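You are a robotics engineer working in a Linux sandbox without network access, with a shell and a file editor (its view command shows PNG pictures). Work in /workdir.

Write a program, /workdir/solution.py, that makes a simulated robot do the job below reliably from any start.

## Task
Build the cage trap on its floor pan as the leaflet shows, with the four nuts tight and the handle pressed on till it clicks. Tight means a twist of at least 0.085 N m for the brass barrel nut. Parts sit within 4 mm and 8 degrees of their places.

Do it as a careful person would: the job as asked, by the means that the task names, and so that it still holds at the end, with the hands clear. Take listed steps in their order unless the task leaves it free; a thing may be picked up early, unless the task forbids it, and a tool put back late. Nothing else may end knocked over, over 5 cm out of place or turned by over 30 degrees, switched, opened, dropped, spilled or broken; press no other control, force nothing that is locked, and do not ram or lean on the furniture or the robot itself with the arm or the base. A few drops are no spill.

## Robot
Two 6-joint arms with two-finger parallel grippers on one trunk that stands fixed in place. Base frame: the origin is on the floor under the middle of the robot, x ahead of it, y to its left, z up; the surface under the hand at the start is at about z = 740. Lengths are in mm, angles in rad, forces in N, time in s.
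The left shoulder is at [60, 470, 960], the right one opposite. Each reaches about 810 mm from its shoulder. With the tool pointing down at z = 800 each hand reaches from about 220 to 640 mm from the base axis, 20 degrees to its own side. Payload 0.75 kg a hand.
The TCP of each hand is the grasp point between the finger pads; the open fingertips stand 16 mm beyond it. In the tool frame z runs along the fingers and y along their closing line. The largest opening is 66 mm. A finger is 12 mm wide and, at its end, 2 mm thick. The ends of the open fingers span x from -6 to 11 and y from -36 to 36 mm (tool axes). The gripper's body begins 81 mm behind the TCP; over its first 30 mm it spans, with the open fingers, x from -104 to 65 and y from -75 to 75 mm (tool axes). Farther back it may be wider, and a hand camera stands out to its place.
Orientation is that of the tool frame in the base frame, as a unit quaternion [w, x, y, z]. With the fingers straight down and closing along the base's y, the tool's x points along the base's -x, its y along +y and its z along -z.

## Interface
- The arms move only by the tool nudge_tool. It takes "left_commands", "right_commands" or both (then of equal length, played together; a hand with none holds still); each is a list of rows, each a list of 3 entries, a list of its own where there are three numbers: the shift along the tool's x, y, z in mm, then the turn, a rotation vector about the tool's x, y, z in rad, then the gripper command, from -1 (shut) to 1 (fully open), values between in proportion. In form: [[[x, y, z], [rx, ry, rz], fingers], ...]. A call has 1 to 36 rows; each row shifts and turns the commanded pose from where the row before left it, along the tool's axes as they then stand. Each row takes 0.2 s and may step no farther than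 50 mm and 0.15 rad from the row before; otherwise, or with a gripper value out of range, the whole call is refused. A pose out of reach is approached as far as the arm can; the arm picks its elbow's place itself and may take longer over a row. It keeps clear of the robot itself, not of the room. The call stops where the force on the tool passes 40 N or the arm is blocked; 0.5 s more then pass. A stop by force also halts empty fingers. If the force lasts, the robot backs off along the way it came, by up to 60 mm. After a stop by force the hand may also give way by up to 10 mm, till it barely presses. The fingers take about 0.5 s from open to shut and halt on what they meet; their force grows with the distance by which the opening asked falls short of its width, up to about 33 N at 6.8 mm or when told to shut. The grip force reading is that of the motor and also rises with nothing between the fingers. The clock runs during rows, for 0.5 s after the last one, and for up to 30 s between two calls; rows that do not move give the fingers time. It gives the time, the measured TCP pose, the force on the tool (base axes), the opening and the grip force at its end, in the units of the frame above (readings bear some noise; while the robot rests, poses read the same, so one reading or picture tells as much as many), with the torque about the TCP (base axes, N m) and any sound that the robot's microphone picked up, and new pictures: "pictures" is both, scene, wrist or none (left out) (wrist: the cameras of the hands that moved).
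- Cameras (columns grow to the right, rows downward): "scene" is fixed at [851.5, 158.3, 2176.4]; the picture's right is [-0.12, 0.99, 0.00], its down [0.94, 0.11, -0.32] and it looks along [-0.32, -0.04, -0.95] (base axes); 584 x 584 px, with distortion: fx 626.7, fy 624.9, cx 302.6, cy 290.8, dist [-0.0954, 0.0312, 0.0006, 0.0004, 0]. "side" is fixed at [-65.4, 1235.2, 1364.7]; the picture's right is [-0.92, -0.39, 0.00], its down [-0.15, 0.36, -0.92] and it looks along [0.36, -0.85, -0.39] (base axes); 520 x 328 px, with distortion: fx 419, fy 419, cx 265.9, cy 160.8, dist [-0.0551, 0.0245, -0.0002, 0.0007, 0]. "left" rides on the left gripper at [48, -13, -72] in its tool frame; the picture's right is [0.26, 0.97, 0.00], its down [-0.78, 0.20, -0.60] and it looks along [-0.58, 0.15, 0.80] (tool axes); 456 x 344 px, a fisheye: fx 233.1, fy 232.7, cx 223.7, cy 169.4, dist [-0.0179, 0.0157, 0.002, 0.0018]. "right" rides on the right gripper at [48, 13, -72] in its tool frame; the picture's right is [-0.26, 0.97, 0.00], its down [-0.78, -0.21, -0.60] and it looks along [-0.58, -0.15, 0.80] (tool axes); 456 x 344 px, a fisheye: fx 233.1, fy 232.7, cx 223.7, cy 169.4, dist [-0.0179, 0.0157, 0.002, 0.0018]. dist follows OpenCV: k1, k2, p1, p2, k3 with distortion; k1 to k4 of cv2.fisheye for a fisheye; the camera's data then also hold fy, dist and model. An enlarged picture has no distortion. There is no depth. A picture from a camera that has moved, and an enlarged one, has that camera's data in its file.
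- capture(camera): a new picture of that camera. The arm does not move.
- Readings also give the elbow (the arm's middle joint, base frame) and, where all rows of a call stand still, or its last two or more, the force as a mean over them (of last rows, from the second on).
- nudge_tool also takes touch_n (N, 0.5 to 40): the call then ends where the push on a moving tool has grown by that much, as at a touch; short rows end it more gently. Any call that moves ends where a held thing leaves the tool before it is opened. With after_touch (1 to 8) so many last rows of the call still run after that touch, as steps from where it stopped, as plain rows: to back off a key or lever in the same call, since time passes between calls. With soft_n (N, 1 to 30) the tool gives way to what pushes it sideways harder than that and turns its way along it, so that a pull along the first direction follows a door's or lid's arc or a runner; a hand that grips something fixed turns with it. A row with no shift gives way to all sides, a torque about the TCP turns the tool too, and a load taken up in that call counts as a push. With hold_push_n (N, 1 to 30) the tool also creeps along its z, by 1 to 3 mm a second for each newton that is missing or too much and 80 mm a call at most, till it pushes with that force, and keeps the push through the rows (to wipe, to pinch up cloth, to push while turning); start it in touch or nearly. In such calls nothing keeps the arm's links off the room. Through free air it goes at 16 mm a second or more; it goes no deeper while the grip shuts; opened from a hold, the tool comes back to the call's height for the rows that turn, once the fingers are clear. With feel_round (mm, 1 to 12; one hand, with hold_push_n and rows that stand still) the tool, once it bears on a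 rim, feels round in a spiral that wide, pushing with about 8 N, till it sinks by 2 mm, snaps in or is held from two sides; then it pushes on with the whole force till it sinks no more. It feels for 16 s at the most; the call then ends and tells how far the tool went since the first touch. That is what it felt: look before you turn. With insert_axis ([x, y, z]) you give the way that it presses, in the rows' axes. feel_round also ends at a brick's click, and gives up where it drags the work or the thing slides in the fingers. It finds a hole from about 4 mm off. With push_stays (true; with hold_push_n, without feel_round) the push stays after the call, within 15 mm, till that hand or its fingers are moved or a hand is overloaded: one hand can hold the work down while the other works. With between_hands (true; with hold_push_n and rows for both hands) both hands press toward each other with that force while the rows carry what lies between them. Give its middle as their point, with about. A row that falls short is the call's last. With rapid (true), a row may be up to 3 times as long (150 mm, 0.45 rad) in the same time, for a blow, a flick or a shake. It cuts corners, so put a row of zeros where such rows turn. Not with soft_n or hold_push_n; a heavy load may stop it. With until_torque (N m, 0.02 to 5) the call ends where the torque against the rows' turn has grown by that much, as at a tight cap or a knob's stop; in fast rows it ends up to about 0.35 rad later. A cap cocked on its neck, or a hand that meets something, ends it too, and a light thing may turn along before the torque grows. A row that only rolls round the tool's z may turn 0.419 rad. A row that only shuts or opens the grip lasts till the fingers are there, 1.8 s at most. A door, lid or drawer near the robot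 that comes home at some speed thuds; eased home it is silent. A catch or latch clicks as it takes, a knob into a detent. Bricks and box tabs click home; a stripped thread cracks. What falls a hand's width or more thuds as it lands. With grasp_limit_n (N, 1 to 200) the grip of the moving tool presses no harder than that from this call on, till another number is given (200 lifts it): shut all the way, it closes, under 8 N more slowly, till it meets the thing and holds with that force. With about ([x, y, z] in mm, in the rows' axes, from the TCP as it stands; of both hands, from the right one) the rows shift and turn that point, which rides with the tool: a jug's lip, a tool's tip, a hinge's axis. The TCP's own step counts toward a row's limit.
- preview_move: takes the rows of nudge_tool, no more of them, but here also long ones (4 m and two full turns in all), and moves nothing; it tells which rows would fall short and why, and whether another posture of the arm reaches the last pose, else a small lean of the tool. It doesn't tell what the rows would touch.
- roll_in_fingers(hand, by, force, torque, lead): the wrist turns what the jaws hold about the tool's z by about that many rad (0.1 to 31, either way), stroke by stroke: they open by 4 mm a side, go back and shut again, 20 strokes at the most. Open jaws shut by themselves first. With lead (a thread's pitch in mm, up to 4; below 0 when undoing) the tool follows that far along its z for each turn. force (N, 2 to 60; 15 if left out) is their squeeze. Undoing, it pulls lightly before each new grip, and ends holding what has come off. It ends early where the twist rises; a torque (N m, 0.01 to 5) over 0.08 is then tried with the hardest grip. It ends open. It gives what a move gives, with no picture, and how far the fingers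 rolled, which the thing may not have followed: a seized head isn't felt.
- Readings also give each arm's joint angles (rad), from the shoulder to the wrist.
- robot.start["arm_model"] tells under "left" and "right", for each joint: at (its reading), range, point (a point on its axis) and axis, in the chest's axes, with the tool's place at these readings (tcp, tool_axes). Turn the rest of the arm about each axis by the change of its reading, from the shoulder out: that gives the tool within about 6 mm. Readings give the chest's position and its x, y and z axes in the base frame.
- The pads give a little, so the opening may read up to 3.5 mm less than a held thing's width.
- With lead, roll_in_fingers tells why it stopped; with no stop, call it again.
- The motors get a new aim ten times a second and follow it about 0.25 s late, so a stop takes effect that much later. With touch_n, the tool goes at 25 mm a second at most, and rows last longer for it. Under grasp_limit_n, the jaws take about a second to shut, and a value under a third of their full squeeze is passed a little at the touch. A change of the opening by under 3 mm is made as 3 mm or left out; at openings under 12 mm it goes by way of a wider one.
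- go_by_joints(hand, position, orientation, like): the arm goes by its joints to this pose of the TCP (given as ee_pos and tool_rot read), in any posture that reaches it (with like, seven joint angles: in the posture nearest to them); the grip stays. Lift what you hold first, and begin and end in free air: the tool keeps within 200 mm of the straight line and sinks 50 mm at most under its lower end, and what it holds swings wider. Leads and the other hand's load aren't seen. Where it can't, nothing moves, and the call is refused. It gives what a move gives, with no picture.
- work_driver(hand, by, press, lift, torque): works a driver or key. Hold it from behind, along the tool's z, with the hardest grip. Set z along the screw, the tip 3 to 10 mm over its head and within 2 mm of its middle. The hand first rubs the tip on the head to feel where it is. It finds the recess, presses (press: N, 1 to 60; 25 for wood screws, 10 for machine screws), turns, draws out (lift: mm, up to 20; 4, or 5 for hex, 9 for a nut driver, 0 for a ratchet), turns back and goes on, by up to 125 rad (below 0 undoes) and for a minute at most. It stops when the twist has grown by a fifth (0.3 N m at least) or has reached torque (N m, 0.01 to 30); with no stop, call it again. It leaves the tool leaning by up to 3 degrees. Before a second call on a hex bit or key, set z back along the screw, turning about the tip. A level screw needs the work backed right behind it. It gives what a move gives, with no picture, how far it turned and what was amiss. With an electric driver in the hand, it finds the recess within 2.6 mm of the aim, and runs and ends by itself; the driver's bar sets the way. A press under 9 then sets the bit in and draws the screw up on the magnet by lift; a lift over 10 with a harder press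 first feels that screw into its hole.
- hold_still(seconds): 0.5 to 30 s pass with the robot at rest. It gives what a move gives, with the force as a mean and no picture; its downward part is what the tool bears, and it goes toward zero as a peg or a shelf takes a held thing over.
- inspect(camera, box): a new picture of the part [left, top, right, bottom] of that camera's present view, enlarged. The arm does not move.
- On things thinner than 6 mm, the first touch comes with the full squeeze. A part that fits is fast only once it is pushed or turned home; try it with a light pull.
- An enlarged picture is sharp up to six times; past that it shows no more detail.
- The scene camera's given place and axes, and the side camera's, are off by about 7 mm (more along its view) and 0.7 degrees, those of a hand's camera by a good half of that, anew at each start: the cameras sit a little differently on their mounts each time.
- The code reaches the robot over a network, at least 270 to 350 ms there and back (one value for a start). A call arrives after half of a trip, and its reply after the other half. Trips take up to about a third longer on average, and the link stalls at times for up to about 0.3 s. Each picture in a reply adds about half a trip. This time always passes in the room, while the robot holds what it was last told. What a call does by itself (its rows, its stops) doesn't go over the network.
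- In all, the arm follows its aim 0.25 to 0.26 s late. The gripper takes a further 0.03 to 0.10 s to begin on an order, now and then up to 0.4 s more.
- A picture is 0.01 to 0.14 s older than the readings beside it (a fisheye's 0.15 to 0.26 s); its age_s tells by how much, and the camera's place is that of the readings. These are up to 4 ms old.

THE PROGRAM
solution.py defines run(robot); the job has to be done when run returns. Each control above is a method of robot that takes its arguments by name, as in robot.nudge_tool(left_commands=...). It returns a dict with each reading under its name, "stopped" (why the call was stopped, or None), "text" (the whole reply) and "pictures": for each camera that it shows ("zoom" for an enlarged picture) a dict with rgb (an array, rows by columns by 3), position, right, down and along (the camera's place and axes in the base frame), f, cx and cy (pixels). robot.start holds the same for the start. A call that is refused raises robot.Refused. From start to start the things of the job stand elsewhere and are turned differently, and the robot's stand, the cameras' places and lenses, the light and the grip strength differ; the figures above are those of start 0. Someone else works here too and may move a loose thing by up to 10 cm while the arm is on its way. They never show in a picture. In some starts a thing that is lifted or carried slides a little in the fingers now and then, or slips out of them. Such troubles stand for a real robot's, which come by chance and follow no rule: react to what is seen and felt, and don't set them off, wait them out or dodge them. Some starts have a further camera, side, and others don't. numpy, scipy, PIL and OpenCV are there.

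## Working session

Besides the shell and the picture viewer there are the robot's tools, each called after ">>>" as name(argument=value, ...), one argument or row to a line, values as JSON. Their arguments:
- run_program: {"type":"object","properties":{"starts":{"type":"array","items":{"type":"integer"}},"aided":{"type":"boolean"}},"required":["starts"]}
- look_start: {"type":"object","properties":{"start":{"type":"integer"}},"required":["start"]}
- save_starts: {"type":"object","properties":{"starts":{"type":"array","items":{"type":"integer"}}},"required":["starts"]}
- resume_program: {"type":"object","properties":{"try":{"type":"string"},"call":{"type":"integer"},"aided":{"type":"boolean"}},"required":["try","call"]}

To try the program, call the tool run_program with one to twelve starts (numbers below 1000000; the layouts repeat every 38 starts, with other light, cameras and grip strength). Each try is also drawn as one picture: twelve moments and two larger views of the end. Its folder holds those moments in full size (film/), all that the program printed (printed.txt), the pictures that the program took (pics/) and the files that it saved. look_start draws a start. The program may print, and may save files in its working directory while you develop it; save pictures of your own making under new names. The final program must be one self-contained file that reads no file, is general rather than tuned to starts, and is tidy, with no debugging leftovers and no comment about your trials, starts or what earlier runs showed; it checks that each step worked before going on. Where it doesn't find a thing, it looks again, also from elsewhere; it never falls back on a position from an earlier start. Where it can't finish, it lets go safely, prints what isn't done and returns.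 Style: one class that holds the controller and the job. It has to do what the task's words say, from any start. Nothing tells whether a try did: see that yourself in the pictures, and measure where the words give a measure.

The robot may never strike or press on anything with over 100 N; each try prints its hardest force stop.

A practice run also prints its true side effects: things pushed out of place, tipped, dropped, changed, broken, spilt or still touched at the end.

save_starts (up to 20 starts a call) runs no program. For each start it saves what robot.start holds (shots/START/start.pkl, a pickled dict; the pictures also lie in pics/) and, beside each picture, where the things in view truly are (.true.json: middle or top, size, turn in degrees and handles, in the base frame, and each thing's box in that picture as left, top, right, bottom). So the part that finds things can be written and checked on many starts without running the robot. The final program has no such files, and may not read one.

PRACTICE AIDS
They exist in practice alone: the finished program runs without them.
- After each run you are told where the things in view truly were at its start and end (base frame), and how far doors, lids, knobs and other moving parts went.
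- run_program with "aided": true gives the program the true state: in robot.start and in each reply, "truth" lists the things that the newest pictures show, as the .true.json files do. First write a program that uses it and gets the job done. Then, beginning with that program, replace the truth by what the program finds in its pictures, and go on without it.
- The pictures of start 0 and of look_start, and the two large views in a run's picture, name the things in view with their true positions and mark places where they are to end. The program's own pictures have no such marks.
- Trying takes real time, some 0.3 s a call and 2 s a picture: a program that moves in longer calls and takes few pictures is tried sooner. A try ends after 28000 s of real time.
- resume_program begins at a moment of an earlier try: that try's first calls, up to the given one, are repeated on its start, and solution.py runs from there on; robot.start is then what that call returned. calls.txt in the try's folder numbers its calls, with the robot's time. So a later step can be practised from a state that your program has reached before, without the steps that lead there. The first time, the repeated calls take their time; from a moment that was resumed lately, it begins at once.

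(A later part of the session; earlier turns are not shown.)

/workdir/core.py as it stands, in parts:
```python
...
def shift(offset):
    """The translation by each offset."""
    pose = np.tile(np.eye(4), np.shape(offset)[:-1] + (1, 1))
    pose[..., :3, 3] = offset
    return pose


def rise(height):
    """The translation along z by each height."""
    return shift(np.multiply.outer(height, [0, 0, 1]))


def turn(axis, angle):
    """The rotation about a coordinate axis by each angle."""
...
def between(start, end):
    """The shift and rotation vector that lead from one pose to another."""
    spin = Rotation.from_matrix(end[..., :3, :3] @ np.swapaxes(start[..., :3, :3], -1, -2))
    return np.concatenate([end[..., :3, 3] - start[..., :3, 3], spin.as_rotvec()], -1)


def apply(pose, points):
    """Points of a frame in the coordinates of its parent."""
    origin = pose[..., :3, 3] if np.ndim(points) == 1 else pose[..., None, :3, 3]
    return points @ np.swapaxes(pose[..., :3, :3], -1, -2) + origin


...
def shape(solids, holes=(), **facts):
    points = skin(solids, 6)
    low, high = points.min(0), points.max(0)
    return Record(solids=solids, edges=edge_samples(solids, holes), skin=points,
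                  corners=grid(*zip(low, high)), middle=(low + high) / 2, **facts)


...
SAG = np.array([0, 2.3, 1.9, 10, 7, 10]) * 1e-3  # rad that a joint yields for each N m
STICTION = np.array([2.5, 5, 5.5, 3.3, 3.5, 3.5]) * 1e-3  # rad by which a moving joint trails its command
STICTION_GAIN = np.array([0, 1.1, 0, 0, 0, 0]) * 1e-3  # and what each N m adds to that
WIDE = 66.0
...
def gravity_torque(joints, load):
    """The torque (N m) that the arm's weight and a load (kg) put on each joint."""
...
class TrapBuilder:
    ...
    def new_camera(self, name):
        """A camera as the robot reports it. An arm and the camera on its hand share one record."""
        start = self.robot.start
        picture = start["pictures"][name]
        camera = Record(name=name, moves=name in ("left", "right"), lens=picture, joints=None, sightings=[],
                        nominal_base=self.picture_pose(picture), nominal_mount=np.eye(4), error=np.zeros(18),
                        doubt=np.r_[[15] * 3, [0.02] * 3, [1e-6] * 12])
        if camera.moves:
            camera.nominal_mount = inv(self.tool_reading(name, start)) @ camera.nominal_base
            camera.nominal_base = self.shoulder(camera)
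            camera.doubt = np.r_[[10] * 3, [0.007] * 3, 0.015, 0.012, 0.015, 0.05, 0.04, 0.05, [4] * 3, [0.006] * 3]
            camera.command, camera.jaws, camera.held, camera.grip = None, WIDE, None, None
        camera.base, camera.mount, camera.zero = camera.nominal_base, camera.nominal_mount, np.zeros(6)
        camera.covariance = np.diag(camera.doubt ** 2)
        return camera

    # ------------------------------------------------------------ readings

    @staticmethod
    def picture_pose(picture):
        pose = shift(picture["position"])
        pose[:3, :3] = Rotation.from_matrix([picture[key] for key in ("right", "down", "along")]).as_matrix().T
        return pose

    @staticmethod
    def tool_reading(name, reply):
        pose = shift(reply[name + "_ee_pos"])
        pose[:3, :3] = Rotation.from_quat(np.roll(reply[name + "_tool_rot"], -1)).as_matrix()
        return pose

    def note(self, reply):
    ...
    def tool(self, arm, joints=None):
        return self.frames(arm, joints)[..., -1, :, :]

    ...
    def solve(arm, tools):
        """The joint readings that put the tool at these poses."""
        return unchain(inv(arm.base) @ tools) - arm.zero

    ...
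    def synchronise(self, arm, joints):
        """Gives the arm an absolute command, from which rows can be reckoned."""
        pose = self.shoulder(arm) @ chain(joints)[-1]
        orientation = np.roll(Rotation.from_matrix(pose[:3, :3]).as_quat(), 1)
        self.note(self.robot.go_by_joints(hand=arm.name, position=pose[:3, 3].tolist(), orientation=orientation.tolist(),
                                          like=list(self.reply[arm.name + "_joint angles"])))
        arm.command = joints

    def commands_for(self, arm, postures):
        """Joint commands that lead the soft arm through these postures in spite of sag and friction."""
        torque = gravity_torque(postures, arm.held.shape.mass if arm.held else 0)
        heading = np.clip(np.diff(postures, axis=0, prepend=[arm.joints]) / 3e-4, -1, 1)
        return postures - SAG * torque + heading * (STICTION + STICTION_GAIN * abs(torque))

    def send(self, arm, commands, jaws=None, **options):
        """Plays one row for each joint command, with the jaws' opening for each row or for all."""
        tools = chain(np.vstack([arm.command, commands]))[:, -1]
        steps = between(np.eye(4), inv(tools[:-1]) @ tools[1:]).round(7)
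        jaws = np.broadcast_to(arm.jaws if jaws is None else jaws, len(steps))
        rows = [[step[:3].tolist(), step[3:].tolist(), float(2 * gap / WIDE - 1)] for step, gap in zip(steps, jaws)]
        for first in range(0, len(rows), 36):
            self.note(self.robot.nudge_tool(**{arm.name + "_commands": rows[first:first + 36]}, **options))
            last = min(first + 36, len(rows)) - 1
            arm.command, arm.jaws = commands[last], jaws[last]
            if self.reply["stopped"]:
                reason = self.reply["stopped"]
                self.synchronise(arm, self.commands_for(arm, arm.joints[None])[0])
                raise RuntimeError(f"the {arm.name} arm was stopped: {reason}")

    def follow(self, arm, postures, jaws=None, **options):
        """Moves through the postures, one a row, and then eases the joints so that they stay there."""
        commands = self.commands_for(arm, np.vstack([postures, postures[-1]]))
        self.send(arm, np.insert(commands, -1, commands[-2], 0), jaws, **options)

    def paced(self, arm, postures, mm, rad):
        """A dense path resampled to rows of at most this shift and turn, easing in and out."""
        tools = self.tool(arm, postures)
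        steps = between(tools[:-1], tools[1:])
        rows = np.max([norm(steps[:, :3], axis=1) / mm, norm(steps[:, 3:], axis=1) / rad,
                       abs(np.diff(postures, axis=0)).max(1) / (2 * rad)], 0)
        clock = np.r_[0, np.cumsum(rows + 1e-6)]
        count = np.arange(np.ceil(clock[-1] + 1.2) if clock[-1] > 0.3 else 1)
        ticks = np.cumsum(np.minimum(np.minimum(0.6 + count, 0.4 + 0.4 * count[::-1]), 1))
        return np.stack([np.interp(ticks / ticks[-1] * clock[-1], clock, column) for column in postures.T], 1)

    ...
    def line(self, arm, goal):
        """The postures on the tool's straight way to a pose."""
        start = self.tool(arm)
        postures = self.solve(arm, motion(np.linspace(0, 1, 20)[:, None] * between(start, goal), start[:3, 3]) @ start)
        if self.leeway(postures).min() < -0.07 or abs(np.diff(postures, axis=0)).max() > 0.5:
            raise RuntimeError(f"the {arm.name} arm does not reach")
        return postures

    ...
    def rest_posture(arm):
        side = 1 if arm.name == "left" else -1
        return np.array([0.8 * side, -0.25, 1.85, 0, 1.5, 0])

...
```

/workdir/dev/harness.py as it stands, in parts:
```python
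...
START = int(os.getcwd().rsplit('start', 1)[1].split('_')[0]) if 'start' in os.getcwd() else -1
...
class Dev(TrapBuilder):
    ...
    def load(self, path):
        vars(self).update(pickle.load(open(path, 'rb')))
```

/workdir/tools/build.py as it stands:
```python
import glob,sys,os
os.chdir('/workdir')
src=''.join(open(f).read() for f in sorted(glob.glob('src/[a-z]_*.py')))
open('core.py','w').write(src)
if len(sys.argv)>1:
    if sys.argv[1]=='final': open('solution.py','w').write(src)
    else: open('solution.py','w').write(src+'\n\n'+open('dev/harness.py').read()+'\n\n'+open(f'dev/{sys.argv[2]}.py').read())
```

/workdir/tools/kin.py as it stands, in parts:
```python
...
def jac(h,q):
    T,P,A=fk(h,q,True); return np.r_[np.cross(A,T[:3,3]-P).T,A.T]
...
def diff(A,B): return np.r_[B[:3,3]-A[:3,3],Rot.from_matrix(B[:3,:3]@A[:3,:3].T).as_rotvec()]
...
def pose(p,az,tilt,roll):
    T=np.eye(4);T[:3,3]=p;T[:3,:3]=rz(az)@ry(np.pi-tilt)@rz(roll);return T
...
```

>>> run_program(
  starts=[38],
)

```text
start 38: the program ran to its end; ended at 77 s after 73 calls; force stops 0; side effects: none; picture: runs/011_start38/film.png
truly, at the start (base frame, mm): yellow treadle middle [325.0, 182.0, 778.0], turned -90.0 degrees; orange bait cup middle [330.0, 31.0, 771.0], turned 30.0 degrees; grooved corner post middle [388.0, -143.0, 810.0], turned -90.0 degrees; grooved corner post middle [388.0, -205.0, 810.0], turned -90.0 degrees; grooved corner post middle [388.0, -267.0, 810.0], turned -90.0 degrees; grooved corner post middle [388.0, -329.0, 810.0], turned -90.0 degrees; long green side panel middle [555.0, 360.0, 808.0], turned -90.0 degrees; long green side panel middle [490.0, 360.0, 808.0], turned -90.0 degrees; green end panel middle [365.0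, 445.0, 808.0], turned 0.0 degrees; low grey bait guard middle [365.0, 375.0, 789.0], turned 0.0 degrees; red drop shutter middle [365.0, 302.0, 825.0], turned 0.0 degrees; trap roof middle [515.0, -240.0, 786.0], turned -90.0 degrees; blue trigger lever middle [599.0, 102.0, 748.0], turned -88.0 degrees; brass barrel nut middle [273.0, -188.0, 766.0], turned 21.0 degrees; brass barrel nut middle [330.0, -280.0, 766.0], turned 32.0 degrees; brass barrel nut middle [424.0, -306.0, 766.0], turned -177.0 degrees
truly, at the end (base frame, mm): yellow treadle middle [325.0, 182.0, 778.0], turned -90.0 degrees; orange bait cup middle [330.0, 31.0, 771.0], turned 30.0 degrees; grooved corner post middle [388.0, -143.0, 810.0], turned -90.0 degrees; grooved corner post middle [388.0, -205.0, 810.0], turned -90.0 degrees; grooved corner post middle [388.0, -267.0, 810.0], turned -90.0 degrees; grooved corner post middle [388.0, -329.0, 810.0], turned -90.0 degrees; long green side panel middle [555.0, 360.0, 808.0], turned -90.0 degrees; long green side panel middle [490.0, 360.0, 808.0], turned -90.0 degrees; green end panel middle [365.0, 445.0, 808.0], turned 0.0 degrees; low grey bait guard middle [365.0, 375.0, 789.0], turned 0.0 degrees; red drop shutter middle [365.0, 302.0, 825.0], turned 0.0 degrees; trap roof middle [515.0, -240.0, 786.0], turned -90.0 degrees; blue trigger lever middle [599.0, 102.0, 748.0], turned -88.0 degrees; brass barrel nut middle [273.0, -188.0, 766.0], turned 21.0 degrees; brass barrel nut middle [330.0, -280.0, 766.0], turned 32.0 degrees; brass barrel nut middle [424.0, -306.0, 766.0], turned -177.0 degrees
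```

```bash
cd /workdir; python3 - <<'E'
import pickle,sys; sys.path.insert(0,'tools')
from core import *
import kin
f=lambda v:' '.join('%5.1f'%x for x in v)
for tag,t,c,q,F in pickle.load(open('runs/011_start38/w.pkl','rb')):
    J=kin.jac('right',q); tau=J.T@(F*[1e-3,1e-3,1e-3,1,1,1]); g=gravity_torque(q,0)
    n=q-SAG*(g+tau)-c
    print('%6s %5.1f'%(tag,t),'q-eq',f((q-c-SAG*g)*1e3),'|noise',f(n*1e3),'|cart',f(J@n*[1,1,1,1e3,1e3,1e3]))
E
```

```text
     c   5.3 q-eq  -1.3  10.2  -0.8  -1.9   1.6   0.9 |noise  -1.3  11.3   1.8  -0.9  11.5   0.9 |cart  -0.7  -2.2  -6.7 -19.1  15.6  -2.4
 still   6.3 q-eq  -1.2   9.9  -0.8  -1.9   1.9   1.0 |noise  -1.2  11.2   1.6  -3.0  10.3   0.9 |cart  -0.3  -2.2  -6.5 -19.2  13.1  -2.7
 still   7.4 q-eq  -1.2   9.0   0.6  -1.9   1.1   1.0 |noise  -1.2  10.3   2.7  -2.1   8.5   1.4 |cart  -0.3  -2.0  -6.4 -17.5  12.7  -3.0
 still   8.4 q-eq  -1.2   8.7   0.4  -1.9   1.2   1.0 |noise  -1.2   9.3   1.8  -2.2   6.3   1.5 |cart   0.1  -1.6  -5.6 -14.5   9.8  -3.2
 still   9.4 q-eq  -0.9   8.9   0.0  -1.9   0.0   1.1 |noise  -0.9   9.2   1.9  -1.5   8.5   1.1 |cart  -0.5  -1.7  -5.6 -15.7  11.9  -2.4
 still  10.5 q-eq  -0.9   8.8  -0.1  -1.9   0.1   1.1 |noise  -0.9   9.1   1.3  -2.0   6.1   1.1 |cart  -0.0  -1.4  -5.3 -13.6   9.4  -2.5
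 still  11.5 q-eq  -0.9   8.1   0.4  -1.9  -0.2   1.1 |noise  -0.9   7.9   1.4  -3.1   5.3   1.0 |cart   0.2  -1.5  -4.7 -13.0   7.3  -2.6
 0.002  12.5 q-eq  -0.8   7.8   0.3  -1.9   0.1   1.2 |noise  -0.8   7.7   1.7  -1.5   6.3   1.3 |cart  -0.3  -1.4  -4.7 -12.8   9.3  -2.4
 0.002  13.5 q-eq  -0.7   7.0   1.3  -1.9  -0.1   1.2 |noise  -0.7   7.2   2.6  -3.3   6.0   1.1 |cart  -0.1  -1.6  -4.7 -14.0   8.0  -2.5
 0.002  14.5 q-eq  -0.7   6.4   1.7  -1.9  -0.3   1.2 |noise  -0.7   4.3   2.1  -0.1   5.9   1.1 |cart  -0.6  -1.2  -2.9  -9.3   8.1  -1.8
 0.002  15.6 q-eq  -0.7   5.6   2.3  -1.6  -1.1   1.2 |noise  -0.7   6.9   3.9  -0.9   4.0   1.5 |cart  -0.3  -1.2  -4.9 -11.7   9.1  -2.4
 0.002  16.6 q-eq  -0.7   5.5   2.2  -1.6  -1.1   1.2 |noise  -0.7   5.4   3.2  -0.6   3.7   1.3 |cart  -0.2  -1.1  -3.9  -9.6   7.6  -2.2
 0.002  17.6 q-eq  -1.0   5.2   2.0  -1.7  -0.9   1.1 |noise  -1.0   6.1   3.5  -2.0   3.9   0.9 |cart   0.0  -1.4  -4.3 -11.4   7.4  -2.3
 0.002  18.6 q-eq  -1.0   5.0   1.9  -1.7  -0.8   1.1 |noise  -1.0   5.2   3.3  -1.5   5.4   0.9 |cart  -0.3  -1.5  -3.8 -11.4   8.1  -2.2
 0.002  19.6 q-eq  -1.0   4.5   2.4  -1.7  -1.1   1.1 |noise  -1.0   4.9   3.4  -0.9   2.8   1.2 |cart  -0.0  -1.1  -3.6  -8.8   6.6  -2.4
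 0.002  20.6 q-eq  -0.8   4.1   2.4  -2.2  -1.4   1.1 |noise  -0.8   4.0   3.3  -2.0   3.7   1.1 |cart  -0.1  -1.3  -3.1  -9.6   5.8  -2.4
 0.002  21.7 q-eq  -0.7   4.1   2.1  -2.2  -1.5   1.2 |noise  -0.7   3.1   2.7  -3.8   3.3   1.8 |cart   0.2  -1.4  -2.5  -9.3   3.3  -3.3
 0.002  22.7 q-eq  -0.6   3.7   2.1  -2.2  -1.2   1.2 |noise  -0.6   4.2   3.4  -0.5   4.2   1.3 |cart  -0.4  -1.1  -3.3  -9.2   7.4  -2.0
 0.002  23.7 q-eq  -0.6   3.6   2.0  -2.2  -1.2   1.2 |noise  -0.6   4.3   3.5  -0.8   4.6   1.3 |cart  -0.5  -1.2  -3.4  -9.9   7.6  -2.1
  0.03  24.7 q-eq  -0.6   3.3   2.1  -2.2  -1.2   1.2 |noise  -0.6   3.5   2.9  -1.8   2.0   1.1 |cart   0.1  -0.9  -2.8  -7.5   4.3  -2.1
  0.03  25.7 q-eq  -0.7   3.1   2.3  -2.2  -1.1   1.2 |noise  -0.7   3.9   3.4  -4.2   2.5   1.3 |cart   0.4  -1.4  -3.2 -10.1   3.4  -2.9
  0.03  26.8 q-eq  -0.5   2.8   2.6  -2.7  -1.5   1.2 |noise  -0.5   2.6   3.3  -1.7   2.3   1.6 |cart  -0.1  -1.0  -2.4  -7.2   4.1  -2.5
  0.03  27.8 q-eq  -0.5   2.6   2.2  -2.7  -1.2   1.2 |noise  -0.5   2.9   3.1  -2.5   2.7   1.3 |cart   0.0  -1.1  -2.5  -8.2   3.9  -2.4
  0.03  28.8 q-eq  -0.5   2.4   2.3  -2.7  -1.3   1.2 |noise  -0.5   3.0   3.3  -2.6   2.2   1.3 |cart   0.1  -1.1  -2.6  -8.1   3.8  -2.4
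  0.03  29.8 q-eq  -0.4   2.3   2.1  -2.7  -1.0   1.3 |noise  -0.4   2.4   3.0  -2.5   2.7   1.1 |cart  -0.0  -1.1  -2.2  -7.7   3.5  -2.0
  0.03  30.8 q-eq  -0.2   1.6   2.2  -2.7  -0.8   1.3 |noise  -0.2   1.6   2.9  -2.0   2.7   1.4 |cart  -0.2  -1.0  -1.7  -6.7   3.4  -2.1
  0.03  31.8 q-eq  -0.2   1.2   2.5  -2.7  -0.9   1.3 |noise  -0.2   0.5   2.9  -4.6   2.8   1.5 |cart   0.2  -1.4  -1.1  -7.7   0.7  -2.8
  0.03  32.8 q-eq  -0.2   1.0   2.6  -2.7  -1.0   1.3 |noise  -0.2   0.4   2.8  -4.0   1.2   1.0 |cart   0.3  -1.0  -1.1  -5.9  -0.0  -2.2
  0.03  33.9 q-eq  -0.2   0.9   2.3  -2.7  -0.8   1.3 |noise  -0.2   0.6   3.0  -4.1   3.1   1.8 |cart   0.0  -1.4  -1.2  -7.6   1.4  -3.0
  0.03  34.9 q-eq  -0.2   0.6   2.4  -2.7  -0.9   1.3 |noise  -0.2   0.2   3.0  -3.4   3.2   1.2 |cart  -0.1  -1.3  -1.0  -7.0   1.7  -2.3
  0.03  35.9 q-eq  -0.3   0.8   1.9  -2.7  -1.0   1.3 |noise  -0.3   0.9   2.4  -1.9   1.4   1.2 |cart   0.0  -0.8  -1.2  -4.8   1.7  -1.9
   0.2  36.9 q-eq  -0.2  -0.5   4.8  -2.7  -2.4   1.3 |noise  -0.2  -2.2   3.1  -3.1  -7.0   1.5 |cart   1.1   0.2   0.3   2.6  -6.3  -2.5
   0.2  37.9 q-eq  -0.2   0.2   1.8  -2.7  -0.5   1.3 |noise  -0.2  -1.4   0.4  -3.2  -3.6   1.5 |cart   1.0  -0.0   0.7   1.4  -5.4  -2.5
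   0.2  38.9 q-eq  -0.4  -0.5   3.3  -1.9  -2.0   1.4 |noise  -0.4  -2.4   1.8  -1.9  -4.7   1.4 |cart   0.8   0.1   0.8   2.7  -4.8  -2.2
   0.2  40.0 q-eq  -0.2  -0.3   1.6  -2.4  -1.1   1.4 |noise  -0.2  -1.6   0.5  -0.1  -3.5   1.3 |cart   0.5   0.3   0.7   3.4  -3.1  -1.5
   0.2  41.0 q-eq  -0.1  -1.1   2.9  -2.4  -2.3   1.4 |noise  -0.1  -2.8   1.7  -3.3  -4.1   1.6 |cart   0.8  -0.1   1.0   1.8  -5.8  -2.5
   0.2  42.0 q-eq   0.4  -0.9   1.1  -2.3  -1.0   1.7 |noise   0.4  -1.9   0.1  -0.4  -3.3   1.7 |cart   0.3   0.5   1.0   3.5  -3.6  -1.4
   0.2  43.0 q-eq   0.4  -1.2   1.9  -2.3  -1.4   1.7 |noise   0.4  -2.7   0.8  -2.0  -3.6   2.4 |cart   0.5   0.3   1.3   2.9  -5.2  -2.5
   0.2  44.0 q-eq   0.4  -1.0   0.1  -2.3  -0.2   1.7 |noise   0.4  -3.0  -1.0  -1.8  -1.2   1.8 |cart   0.3   0.1   1.9   2.6  -4.7  -1.8
   0.2  45.0 q-eq   0.4  -1.1   0.5  -2.3  -0.5   1.7 |noise   0.4  -1.4   0.1  -1.2  -1.6   1.7 |cart   0.2   0.2   0.8   1.5  -2.8  -1.6
   0.2  46.0 q-eq  -0.3  -1.4  -0.3  -2.1   0.9   1.4 |noise  -0.3  -0.5   0.9  -1.6   4.7   1.3 |cart  -0.4  -1.1   0.0  -4.9   2.2  -1.9
   0.2  47.0 q-eq  -0.4  -2.0   1.4  -2.2  -0.0   1.3 |noise  -0.4  -0.9   2.7  -1.9   3.9   1.6 |cart  -0.4  -1.3  -0.3  -5.6   2.5  -2.4
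   0.2  48.1 q-eq  -0.2  -2.0   0.9  -2.4   1.1   1.4 |noise  -0.2  -1.8   2.1  -0.1   6.4   1.4 |cart  -1.0  -1.3   0.3  -5.1   4.4  -1.6
   1.0  49.1 q-eq  -0.3  -4.6   9.2  -2.1  -5.0   1.4 |noise  -0.3  -6.5   8.2  -1.5  -5.3   1.4 |cart   0.1  -0.5   1.1   1.7  -3.5  -2.0
   1.0  50.1 q-eq  -0.3  -2.2   1.0  -2.1   0.6   1.4 |noise  -0.3  -1.6   2.4  -0.6   5.7   1.4 |cart  -0.8  -1.3   0.2  -5.2   3.7  -1.8
   1.0  51.1 q-eq   0.3  -4.3   5.9  -2.3  -2.6   1.6 |noise   0.3  -6.4   4.0  -2.8  -7.1   1.6 |cart   0.7   0.2   2.4   5.4  -8.4  -2.0
   1.0  52.1 q-eq   0.3  -1.6  -6.6  -2.0   5.2   1.7 |noise   0.3  -2.2  -7.4  -1.1   2.9   1.7 |cart   0.2   0.2   3.4   4.4  -5.2  -1.6
   1.0  53.1 q-eq   0.3  -4.2   1.4  -2.0  -0.3   1.7 |noise   0.3  -4.5   1.8  -2.3   2.2   1.7 |cart  -0.3  -0.8   1.9  -1.1  -2.1  -1.9
   1.0  54.2 q-eq   0.5  -1.7  -6.4  -2.6   3.5   1.7 |noise   0.5  -1.0  -4.6  -3.1  10.8   1.6 |cart  -0.8  -1.4   1.9  -5.9   1.2  -1.9
   1.0  55.2 q-eq   0.6  -4.4   2.5  -2.5  -2.3   1.8 |noise   0.6  -3.9   3.4  -3.4   1.0   2.1 |cart  -0.3  -0.8   1.2  -2.5  -2.2  -2.3
   1.0  56.2 q-eq   0.4  -1.8  -1.4  -2.0   0.6   1.7 |noise   0.4   0.5   0.9  -0.4   6.6   1.8 |cart  -1.0  -1.0  -0.5  -6.2   4.9  -1.6
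   1.0  57.2 q-eq   0.4  -4.7   7.9  -2.0  -5.8   1.7 |noise   0.4  -4.1   8.8  -0.9  -2.7   1.6 |cart  -0.5  -0.5  -0.4  -2.1   0.7  -1.4
   1.0  58.2 q-eq   0.4  -2.6   0.4  -2.0  -0.5   1.7 |noise   0.4  -2.3   1.2  -2.2   2.5   1.8 |cart  -0.3  -0.7   0.9  -2.5  -0.7  -2.0
   1.0  59.2 q-eq   0.3  -5.3   8.6  -2.0  -5.9   1.7 |noise   0.3  -5.8   8.8   0.0  -3.8   1.7 |cart  -0.5  -0.4   0.6   0.6  -0.5  -1.4
   1.0  60.3 q-eq   0.3  -2.8   0.5  -2.0  -0.3   1.7 |noise   0.3  -2.7   1.1  -2.0   2.5   1.7 |cart  -0.3  -0.7   1.2  -1.9  -0.9  -1.9
  down  61.3 q-eq   0.1   4.3  -4.1  -2.6   3.5   1.5 |noise   0.1   5.3  -2.0  -4.2  11.2   1.8 |cart  -0.6  -1.8  -2.3 -13.5   6.4  -2.7
  down  62.3 q-eq   0.2  10.5 -14.4  -2.0   9.0   1.7 |noise   0.2  12.2 -11.7  -1.1  17.8   1.6 |cart  -0.9  -1.2  -3.2 -14.5  11.2  -1.6
  down  63.3 q-eq   0.7  16.1 -14.3  -1.8   7.4   1.9 |noise   0.7  16.4 -11.7  -1.8  18.8   1.9 |cart  -1.1  -1.2  -5.5 -18.9  14.2  -1.6
  down  64.3 q-eq   0.2  20.7 -17.4  -2.7   9.1   1.6 |noise   0.2  23.2 -13.4  -3.6  22.0   1.6 |cart  -0.8  -1.8  -8.7 -26.2  18.3  -2.1
  down  65.4 q-eq   0.3  21.6 -19.3  -2.7  10.5   1.7 |noise   0.3  24.3 -15.8  -2.9  20.9   1.5 |cart  -0.5  -1.2  -8.6 -24.0  17.2  -1.7
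  down  66.4 q-eq   0.4  14.0  -3.0  -2.1   3.1   1.8 |noise   0.4  16.3   0.8  -0.8  14.8   1.6 |cart  -1.9  -2.1  -9.1 -24.6  20.5  -1.4
  down  67.4 q-eq   0.7  16.1 -13.6  -3.2   8.3   1.9 |noise   0.7  17.0 -11.1  -3.7  17.2   2.4 |cart  -0.6  -1.3  -5.9 -19.8  12.4  -2.2
  down  68.4 q-eq   0.1  19.0 -10.9  -2.2   6.5   1.7 |noise   0.1  20.4  -7.5  -3.2  17.8   2.0 |cart  -1.0  -2.0  -8.8 -25.1  17.8  -2.3
  down  69.4 q-eq   0.6  15.5  -7.1  -3.0   4.5   1.9 |noise   0.6  18.3  -3.0  -2.7  16.6   2.0 |cart  -1.6  -2.2  -9.1 -25.8  19.0  -1.7
  down  70.6 q-eq   0.7  17.1 -12.1  -3.1   7.2   1.0 |noise   0.7  17.7  -9.2   0.1  17.8   0.9 |cart  -1.5  -1.2  -6.9 -19.7  17.4  -0.2
  down  71.6 q-eq   0.9  19.8 -16.3  -3.5  10.1   1.1 |noise   0.9  20.3 -13.3  -3.0  21.5   1.1 |cart  -1.2  -1.5  -7.1 -23.4  16.6  -0.5
  down  72.6 q-eq   1.0  21.1 -17.4  -3.5   8.9   1.1 |noise   1.0  23.3 -13.2  -4.7  22.2   1.0 |cart  -1.1  -1.8  -8.7 -27.3  17.7  -0.4
 still  73.6 q-eq   1.0  20.8 -17.5  -3.5   9.1   1.1 |noise   1.0  21.0 -14.7  -2.4  20.0   1.0 |cart  -1.0  -1.0  -7.0 -21.4  15.5  -0.3
 still  74.6 q-eq   1.0  20.0 -16.3  -3.5   8.7   1.1 |noise   1.0  21.0 -13.1  -1.9  19.9   1.1 |cart  -1.2  -1.1  -7.5 -22.2  16.9  -0.3
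 still  75.6 q-eq   0.9  19.1 -15.6  -3.2   7.9   1.1 |noise   0.9  20.2 -12.8  -3.1  17.3   1.1 |cart  -0.7  -1.0  -7.2 -20.7  14.0  -0.4
 still  76.6 q-eq   1.1  18.3 -15.0  -3.2   8.1   1.2 |noise   1.1  20.4 -11.8  -4.2  17.4   1.4 |cart  -0.7  -1.2  -7.6 -22.3  13.9  -0.7
```

```bash
cd /workdir
python3 - <<'E'
p='src/c_motion.py'; s=open(p).read()
a=s.index('    def commands_for'); b=s.index('    def send')
s=s[:a]+'''    @staticmethod
    def burden(arm, postures):
        return gravity_torque(postures, arm.held.shape.mass if arm.held else 0)

'''+s[b:]
s=s.replace("self.synchronise(arm, self.commands_for(arm, arm.joints[None])[0])","self.synchronise(arm, arm.joints - SAG * self.burden(arm, arm.joints))")
a=s.index('    def follow'); b=s.index('    def paced')
s=s[:a]+'''    def follow(self, arm, postures, jaws=None, **options):
        """Moves through the postures, one a row, making up for sag, friction and the last move's miss."""
        torque = self.burden(arm, postures)
        heading = np.clip(np.diff(postures, axis=0, prepend=[arm.joints]) / self.FINE, -1, 1)
        biases = arm.bias * 0.85 ** np.arange(len(postures))[:, None]
        self.send(arm, postures - SAG * torque + self.FG * heading * (STICTION + STICTION_GAIN * abs(torque)) - biases, jaws, **options)
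        arm.bias = biases[-1] + self.BG * abs(heading[-1]) * (arm.joints - postures[-1])

'''+s[b:]
s=s.replace("camera.command, camera.jaws, camera.held, camera.grip = None, WIDE, None, None","camera.command, camera.bias, camera.jaws, camera.held, camera.grip = None, np.zeros(6), WIDE, None, None")
open(p,'w').write(s)
E
cat > dev/e2.py <<'E'
def run(robot):
    b = Dev(robot); L, R = b.arms; D = []
    b.FG, b.BG, k = {0: (1, 1, 1), 38: (.8, 1, 1), 76: (.8, .7, 2), 114: (.6, 1, 2)}[START]
    b.FINE = np.array([3, 3, 5, 7, 7, 20]) * 1e-4 * k
    b.synchronise(L, b.rest_posture(L)); rng = np.random.default_rng(1)
    Ts = [shift([400, -80, 990]) @ turn(Z, .5) @ turn(Y, np.pi), shift([500, -50, 980]) @ turn(Z, 1.57) @ turn(Y, np.pi - .7), shift([450, -30, 900]) @ turn(Z, 0) @ turn(Y, np.pi - .5)]
    b.synchronise(R, b.solve(R, Ts[0]))
    for n in range(12):
        T = shift(rng.normal(0, 2, 3)) @ Ts[n // 4]
        b.follow(R, b.paced(R, b.line(R, rise(14) @ shift(rng.normal(0, 1.5, 3)) @ T), 30, .12))
        for z in (11, 9, 7, 5, 3, 1, -4):
            G = rise(z) @ T; q0 = R.joints; b.follow(R, b.solve(R, G)[None]); p = apply(inv(T), T[:3, 3] - [0, 0, 100])
            D.append((n, z, apply(b.tool(R), p) - apply(G, p), between(G, b.tool(R)), q0, R.joints, R.command, b.solve(R, G)))
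    pickle.dump(D, open('w.pkl', 'wb'))
E
python3 tools/build.py dev e2
```

```text
(no output)
```

>>> run_program(
  starts=[0,38,76,114],
)

```text
start 0: the program ran to its end; ended at 108 s after 98 calls; force stops 0; side effects: none; picture: runs/012_start0/film.png
truly, at the start (base frame, mm): yellow treadle middle [325.0, 182.0, 778.0], turned -90.0 degrees; orange bait cup middle [330.0, 31.0, 771.0], turned 30.0 degrees; grooved corner post middle [388.0, -143.0, 810.0], turned -90.0 degrees; grooved corner post middle [388.0, -205.0, 810.0], turned -90.0 degrees; grooved corner post middle [388.0, -267.0, 810.0], turned -90.0 degrees; grooved corner post middle [388.0, -329.0, 810.0], turned -90.0 degrees; long green side panel middle [555.0, 360.0, 808.0], turned -90.0 degrees; long green side panel middle [490.0, 360.0, 808.0], turned -90.0 degrees; green end panel middle [365.0, 445.0, 808.0], turned 0.0 degrees; low grey bait guard middle [365.0, 375.0, 789.0], turned 0.0 degrees; red drop shutter middle [365.0, 302.0, 825.0], turned 0.0 degrees; trap roof middle [515.0, -240.0, 786.0], turned -90.0 degrees; blue trigger lever middle [599.0, 102.0, 748.0], turned -88.0 degrees; brass barrel nut middle [273.0, -188.0, 766.0], turned 21.0 degrees; brass barrel nut middle [330.0, -280.0, 766.0], turned 32.0 degrees; brass barrel nut middle [424.0, -306.0, 766.0], turned -177.0 degrees
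truly, at the end (base frame, mm): yellow treadle middle [325.0, 182.0, 778.0], turned -90.0 degrees; orange bait cup middle [330.0, 31.0, 771.0], turned 30.0 degrees; grooved corner post middle [388.0, -143.0, 810.0], turned -90.0 degrees; grooved corner post middle [388.0, -205.0, 810.0], turned -90.0 degrees; grooved corner post middle [388.0, -267.0, 810.0], turned -90.0 degrees; grooved corner post middle [388.0, -329.0, 810.0], turned -90.0 degrees; long green side panel middle [555.0, 360.0, 808.0], turned -90.0 degrees; long green side panel middle [490.0, 360.0, 808.0], turned -90.0 degrees; green end panel middle [365.0, 445.0, 808.0], turned 0.0 degrees; low grey bait guard middle [365.0, 375.0, 789.0], turned 0.0 degrees; red drop shutter middle [365.0, 302.0, 825.0], turned 0.0 degrees; trap roof middle [515.0, -240.0, 786.0], turned -90.0 degrees; blue trigger lever middle [599.0, 102.0, 748.0], turned -88.0 degrees; brass barrel nut middle [273.0, -188.0, 766.0], turned 21.0 degrees; brass barrel nut middle [330.0, -280.0, 766.0], turned 32.0 degrees; brass barrel nut middle [424.0, -306.0, 766.0], turned -177.0 degrees

start 38: the program ran to its end; ended at 111 s after 98 calls; force stops 0; side effects: none; picture: runs/012_start38/film.png
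truly, at the start (base frame, mm): yellow treadle middle [325.0, 182.0, 778.0], turned -90.0 degrees; orange bait cup middle [330.0, 31.0, 771.0], turned 30.0 degrees; grooved corner post middle [388.0, -143.0, 810.0], turned -90.0 degrees; grooved corner post middle [388.0, -205.0, 810.0], turned -90.0 degrees; grooved corner post middle [388.0, -267.0, 810.0], turned -90.0 degrees; grooved corner post middle [388.0, -329.0, 810.0], turned -90.0 degrees; long green side panel middle [555.0, 360.0, 808.0], turned -90.0 degrees; long green side panel middle [490.0, 360.0, 808.0], turned -90.0 degrees; green end panel middle [365.0, 445.0, 808.0], turned 0.0 degrees; low grey bait guard middle [365.0, 375.0, 789.0], turned 0.0 degrees; red drop shutter middle [365.0, 302.0, 825.0], turned 0.0 degrees; trap roof middle [515.0, -240.0, 786.0], turned -90.0 degrees; blue trigger lever middle [599.0, 102.0, 748.0], turned -88.0 degrees; brass barrel nut middle [273.0, -188.0, 766.0], turned 21.0 degrees; brass barrel nut middle [330.0, -280.0, 766.0], turned 32.0 degrees; brass barrel nut middle [424.0, -306.0, 766.0], turned -177.0 degrees
truly, at the end (base frame, mm): yellow treadle middle [325.0, 182.0, 778.0], turned -90.0 degrees; orange bait cup middle [330.0, 31.0, 771.0], turned 30.0 degrees; grooved corner post middle [388.0, -143.0, 810.0], turned -90.0 degrees; grooved corner post middle [388.0, -205.0, 810.0], turned -90.0 degrees; grooved corner post middle [388.0, -267.0, 810.0], turned -90.0 degrees; grooved corner post middle [388.0, -329.0, 810.0], turned -90.0 degrees; long green side panel middle [555.0, 360.0, 808.0], turned -90.0 degrees; long green side panel middle [490.0, 360.0, 808.0], turned -90.0 degrees; green end panel middle [365.0, 445.0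, 808.0], turned 0.0 degrees; low grey bait guard middle [365.0, 375.0, 789.0], turned 0.0 degrees; red drop shutter middle [365.0, 302.0, 825.0], turned 0.0 degrees; trap roof middle [515.0, -240.0, 786.0], turned -90.0 degrees; blue trigger lever middle [599.0, 102.0, 748.0], turned -88.0 degrees; brass barrel nut middle [273.0, -188.0, 766.0], turned 21.0 degrees; brass barrel nut middle [330.0, -280.0, 766.0], turned 32.0 degrees; brass barrel nut middle [424.0, -306.0, 766.0], turned -177.0 degrees

start 76: the program ran to its end; ended at 113 s after 98 calls; force stops 0; side effects: none; picture: runs/012_start76/film.png
truly, at the start (base frame, mm): yellow treadle middle [325.0, 182.0, 778.0], turned -90.0 degrees; orange bait cup middle [330.0, 31.0, 771.0], turned 30.0 degrees; grooved corner post middle [388.0, -143.0, 810.0], turned -90.0 degrees; grooved corner post middle [388.0, -205.0, 810.0], turned -90.0 degrees; grooved corner post middle [388.0, -267.0, 810.0], turned -90.0 degrees; grooved corner post middle [388.0, -329.0, 810.0], turned -90.0 degrees; long green side panel middle [555.0, 360.0, 808.0], turned -90.0 degrees; long green side panel middle [490.0, 360.0, 808.0], turned -90.0 degrees; green end panel middle [365.0, 445.0, 808.0], turned 0.0 degrees; low grey bait guard middle [365.0, 375.0, 789.0], turned 0.0 degrees; red drop shutter middle [365.0, 302.0, 825.0], turned 0.0 degrees; trap roof middle [515.0, -240.0, 786.0], turned -90.0 degrees; blue trigger lever middle [599.0, 102.0, 748.0], turned -88.0 degrees; brass barrel nut middle [273.0, -188.0, 766.0], turned 21.0 degrees; brass barrel nut middle [330.0, -280.0, 766.0], turned 32.0 degrees; brass barrel nut middle [424.0, -306.0, 766.0], turned -177.0 degrees
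truly, at the end (base frame, mm): yellow treadle middle [325.0, 182.0, 778.0], turned -90.0 degrees; orange bait cup middle [330.0, 31.0, 771.0], turned 30.0 degrees; grooved corner post middle [388.0, -143.0, 810.0], turned -90.0 degrees; grooved corner post middle [388.0, -205.0, 810.0], turned -90.0 degrees; grooved corner post middle [388.0, -267.0, 810.0], turned -90.0 degrees; grooved corner post middle [388.0, -329.0, 810.0], turned -90.0 degrees; long green side panel middle [555.0, 360.0, 808.0], turned -90.0 degrees; long green side panel middle [490.0, 360.0, 808.0], turned -90.0 degrees; green end panel middle [365.0, 445.0, 808.0], turned 0.0 degrees; low grey bait guard middle [365.0, 375.0, 789.0], turned 0.0 degrees; red drop shutter middle [365.0, 302.0, 825.0], turned 0.0 degrees; trap roof middle [515.0, -240.0, 786.0], turned -90.0 degrees; blue trigger lever middle [599.0, 102.0, 748.0], turned -88.0 degrees; brass barrel nut middle [273.0, -188.0, 766.0], turned 21.0 degrees; brass barrel nut middle [330.0, -280.0, 766.0], turned 32.0 degrees; brass barrel nut middle [424.0, -306.0, 766.0], turned -177.0 degrees

start 114: the program ran to its end; ended at 113 s after 98 calls; force stops 0; side effects: none; picture: runs/012_start114/film.png
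truly, at the start (base frame, mm): yellow treadle middle [325.0, 182.0, 778.0], turned -90.0 degrees; orange bait cup middle [330.0, 31.0, 771.0], turned 30.0 degrees; grooved corner post middle [388.0, -143.0, 810.0], turned -90.0 degrees; grooved corner post middle [388.0, -205.0, 810.0], turned -90.0 degrees; grooved corner post middle [388.0, -267.0, 810.0], turned -90.0 degrees; grooved corner post middle [388.0, -329.0, 810.0], turned -90.0 degrees; long green side panel middle [555.0, 360.0, 808.0], turned -90.0 degrees; long green side panel middle [490.0, 360.0, 808.0], turned -90.0 degrees; green end panel middle [365.0, 445.0, 808.0], turned 0.0 degrees; low grey bait guard middle [365.0, 375.0, 789.0], turned 0.0 degrees; red drop shutter middle [365.0, 302.0, 825.0], turned 0.0 degrees; trap roof middle [515.0, -240.0, 786.0], turned -90.0 degrees; blue trigger lever middle [599.0, 102.0, 748.0], turned -88.0 degrees; brass barrel nut middle [273.0, -188.0, 766.0], turned 21.0 degrees; brass barrel nut middle [330.0, -280.0, 766.0], turned 32.0 degrees; brass barrel nut middle [424.0, -306.0, 766.0], turned -177.0 degrees
truly, at the end (base frame, mm): yellow treadle middle [325.0, 182.0, 778.0], turned -90.0 degrees; orange bait cup middle [330.0, 31.0, 771.0], turned 30.0 degrees; grooved corner post middle [388.0, -143.0, 810.0], turned -90.0 degrees; grooved corner post middle [388.0, -205.0, 810.0], turned -90.0 degrees; grooved corner post middle [388.0, -267.0, 810.0], turned -90.0 degrees; grooved corner post middle [388.0, -329.0, 810.0], turned -90.0 degrees; long green side panel middle [555.0, 360.0, 808.0], turned -90.0 degrees; long green side panel middle [490.0, 360.0, 808.0], turned -90.0 degrees; green end panel middle [365.0, 445.0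, 808.0], turned 0.0 degrees; low grey bait guard middle [365.0, 375.0, 789.0], turned 0.0 degrees; red drop shutter middle [365.0, 302.0, 825.0], turned 0.0 degrees; trap roof middle [515.0, -240.0, 786.0], turned -90.0 degrees; blue trigger lever middle [599.0, 102.0, 748.0], turned -88.0 degrees; brass barrel nut middle [330.0, -280.0, 766.0], turned 32.0 degrees; brass barrel nut middle [424.0, -306.0, 766.0], turned -177.0 degrees; brass barrel nut middle [351.0, -316.0, 766.0], turned -105.0 degrees
```

```bash
cd /workdir; python3 - <<'E'
import pickle,sys; sys.path.insert(0,'tools')
from core import *
f=lambda v:' '.join('%5.2f'%x for x in v)
A=[]
for s in (0,38,76,114):
    D=pickle.load(open(f'runs/012_start{s}/w.pkl','rb'))
    tip=np.array([d[2] for d in D]).reshape(12,7,3); t=np.array([d[3] for d in D]).reshape(12,7,6)
    print(s,'tip',f(np.sqrt((tip[...,:2]**2).sum(2).mean(0))),'| tcp',f(np.sqrt((t[...,:2]**2).sum(2).mean(0))),'| z',f(np.sqrt((t[...,2]**2).mean(0))))
    q0,q,c,qd=[np.array([d[k] for d in D]) for k in (4,5,6,7)]
    g=gravity_torque(q,0); d=(c+SAG*g-q)*1e3; m=(q-q0)*1e3
    print('   f+',f([d[m[:,j]>.6,j].mean() for j in range(6)]),' f-',f([d[m[:,j]<-.6,j].mean() for j in range(6)]),' err',f(((q-qd)*1e3).std(0)))
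    if s==38:
        for i in range(28,49): print(f((qd-q0)[i]*1e3),'|',f(m[i]),'|',f(d[i]))
E
```

```text
0 tip  1.46  1.71  1.32  1.04  1.16  1.04  1.18 | tcp  0.97  1.14  0.98  0.70  0.75  0.85  0.87 | z  1.48  1.37  1.65  1.15  0.99  0.99  0.77
   f+  3.15 12.44  6.33  1.19  1.27  1.54  f- -1.61 -11.71 -3.83 -1.55 -2.85 -0.48  err  0.74  2.31  4.97  3.36  4.37  4.67
38 tip  1.47  1.47  0.99  1.36  1.04  0.84  1.44 | tcp  1.19  1.02  0.66  0.94  0.77  0.65  1.06 | z  2.13  1.87  1.44  1.30  1.35  1.51  2.16
   f+  2.46 12.02  5.02  1.29  3.70  3.01  f- -1.47 -7.08 -4.33 -1.21 -1.78 -1.00  err  0.85  2.93  5.90  3.02  4.86  3.77
-1.87  9.57 -2.78  5.52 -1.75 -8.93 | -1.50 13.57 -12.45  8.43  1.19 -12.63 | -2.87 14.99 -3.82  2.98 -0.77 -1.17
-0.37 -3.20 14.97 -1.21 -7.85 -0.30 | -1.94 -0.42  8.31 -4.69 -0.27  1.34 | -1.30 -12.62 11.63  1.20 -8.37 -0.43
 1.57 -1.93 11.87  5.19 -12.46 -5.64 |  1.90  0.18 19.28  6.32 -20.79 -5.27 |  2.37 -14.74  4.22  5.37 -0.05 -1.78
-0.33 -1.21 -2.28  0.60  3.48 -4.36 |  0.11 -0.68  0.02  4.15  2.50 -9.60 | -2.07 -15.29 -6.87  1.42  6.53  3.45
-0.44  0.42  2.76 -1.80 -3.83  1.25 | -1.05  0.17  0.13  0.37 -2.16  0.52 | -1.46  9.77  4.57 -5.17 -0.71  8.72
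 0.61  1.24  7.60 -0.41 -6.44 -3.26 | -0.06 -0.70 11.18 -4.02 -6.49  0.04 |  3.21 11.69  0.98 -0.41 -0.67  0.60
 0.67  4.63  8.52  8.09 -11.77 -13.26 |  3.28  0.12  3.07  2.50 -7.06 -9.87 |  0.60 16.19  6.44  7.82 -5.34 -2.79
 3.85 -7.97 21.39  0.57 -10.82 -6.69 |  3.82  0.91 12.63  4.58 -7.44 -7.63 |  3.09 -12.31 -1.52 -2.39  1.19  5.30
 0.03 -8.29 14.40 -2.42 -8.41 -3.06 |  0.61 -8.05  9.94 -9.20 -6.11  2.01 |  0.72 -12.63  2.94  0.44 -1.08  0.23
-0.58  0.41 10.00  8.40 -7.30 -9.06 | -0.35 -0.41  8.22 11.87 -6.06 -9.80 | -1.21 13.33  4.72  2.20 -2.34  0.97
-0.23  1.52  7.24 -1.84 -6.20 -3.24 | -0.02 -0.08  9.48 -1.18 -7.58 -7.63 | -0.97 14.92  2.47 -3.72 -0.97  5.35
-0.21  2.35  3.12  0.98 -3.55  0.41 |  0.02  1.98  0.77  0.16 -0.55  3.45 | -0.99 15.30  4.83  2.38 -3.96  5.67
-0.23  1.17  7.63  2.48 -7.88 -7.02 |  0.09  1.21  2.27  0.71 -6.27  0.21 | -1.38 15.28 10.19  4.15 -5.55 -2.50
-0.32  2.17 18.17  5.98 -13.68 -17.13 |  0.06  0.92 25.58  5.91 -18.86 -17.06 | -2.15 16.51  2.77  4.22 -0.41 -2.57
 3.54  2.57 -9.17  1.92  1.02 -0.35 |  0.31  0.06 -12.58  7.81  9.26 -3.33 |  5.27 16.33 -10.17  0.00  2.00  1.66
 3.23  3.20  8.89 -4.25 -13.21 -1.01 |  4.68  1.34  7.14 -4.16 -19.07 -6.18 |  3.82 18.22  0.39 -5.31  2.32  3.42
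-1.44  2.61  7.13  1.57  0.92  1.18 |  0.18  6.66  2.94 -0.32  8.29  2.54 | -1.80 14.20  4.55  1.85  0.49  2.57
-1.62 -3.26  9.48  3.57 -12.27 -5.35 | -3.28  0.41  2.06  4.87 -5.48 -2.19 | -0.13 -14.42 11.98  0.53 -11.88 -4.48
 1.66 -2.83 12.64  0.39 -11.66 -7.15 |  0.04 -0.58  9.09 -0.31 -10.97 -5.69 |  5.49 -16.69 15.53  0.08 -12.56 -5.94
 1.62 -1.36  8.67  2.41 -5.53 -5.44 |  2.50 -0.14  9.78  0.57 -7.80 -3.01 |  4.61 -17.92 14.41  2.79 -10.29 -8.36
-0.88  1.23 11.36  6.18 -9.68 -12.35 | -0.03 -1.14 20.49  5.65 -17.47 -19.17 | -0.24  9.37  5.28  3.33 -2.51 -1.55
76 tip  1.45  1.29  0.94  1.28  1.44  1.24  1.49 | tcp  1.23  0.90  0.79  0.94  1.06  0.88  0.87 | z  1.66  1.45  1.46  1.84  1.90  1.65  3.00
   f+  1.58 12.43  6.82  1.90 -1.10  0.60  f- -3.16 -7.96 -4.35 -1.07 -3.11 -2.72  err  0.98  2.76  5.85  2.62  4.66  3.23
114 tip  1.66  1.95  1.57  1.42  0.91  2.06  1.34 | tcp  1.23  1.38  1.15  1.00  0.71  1.34  0.93 | z  2.37  2.98  2.24  2.00  2.07  1.87  1.52
   f+  2.54 11.03  4.17  1.41  1.86 -0.04  f- -1.73 -10.24 -4.90  0.02 -1.60 -0.96  err  0.92  3.02  6.26  3.17  5.21  3.28
```

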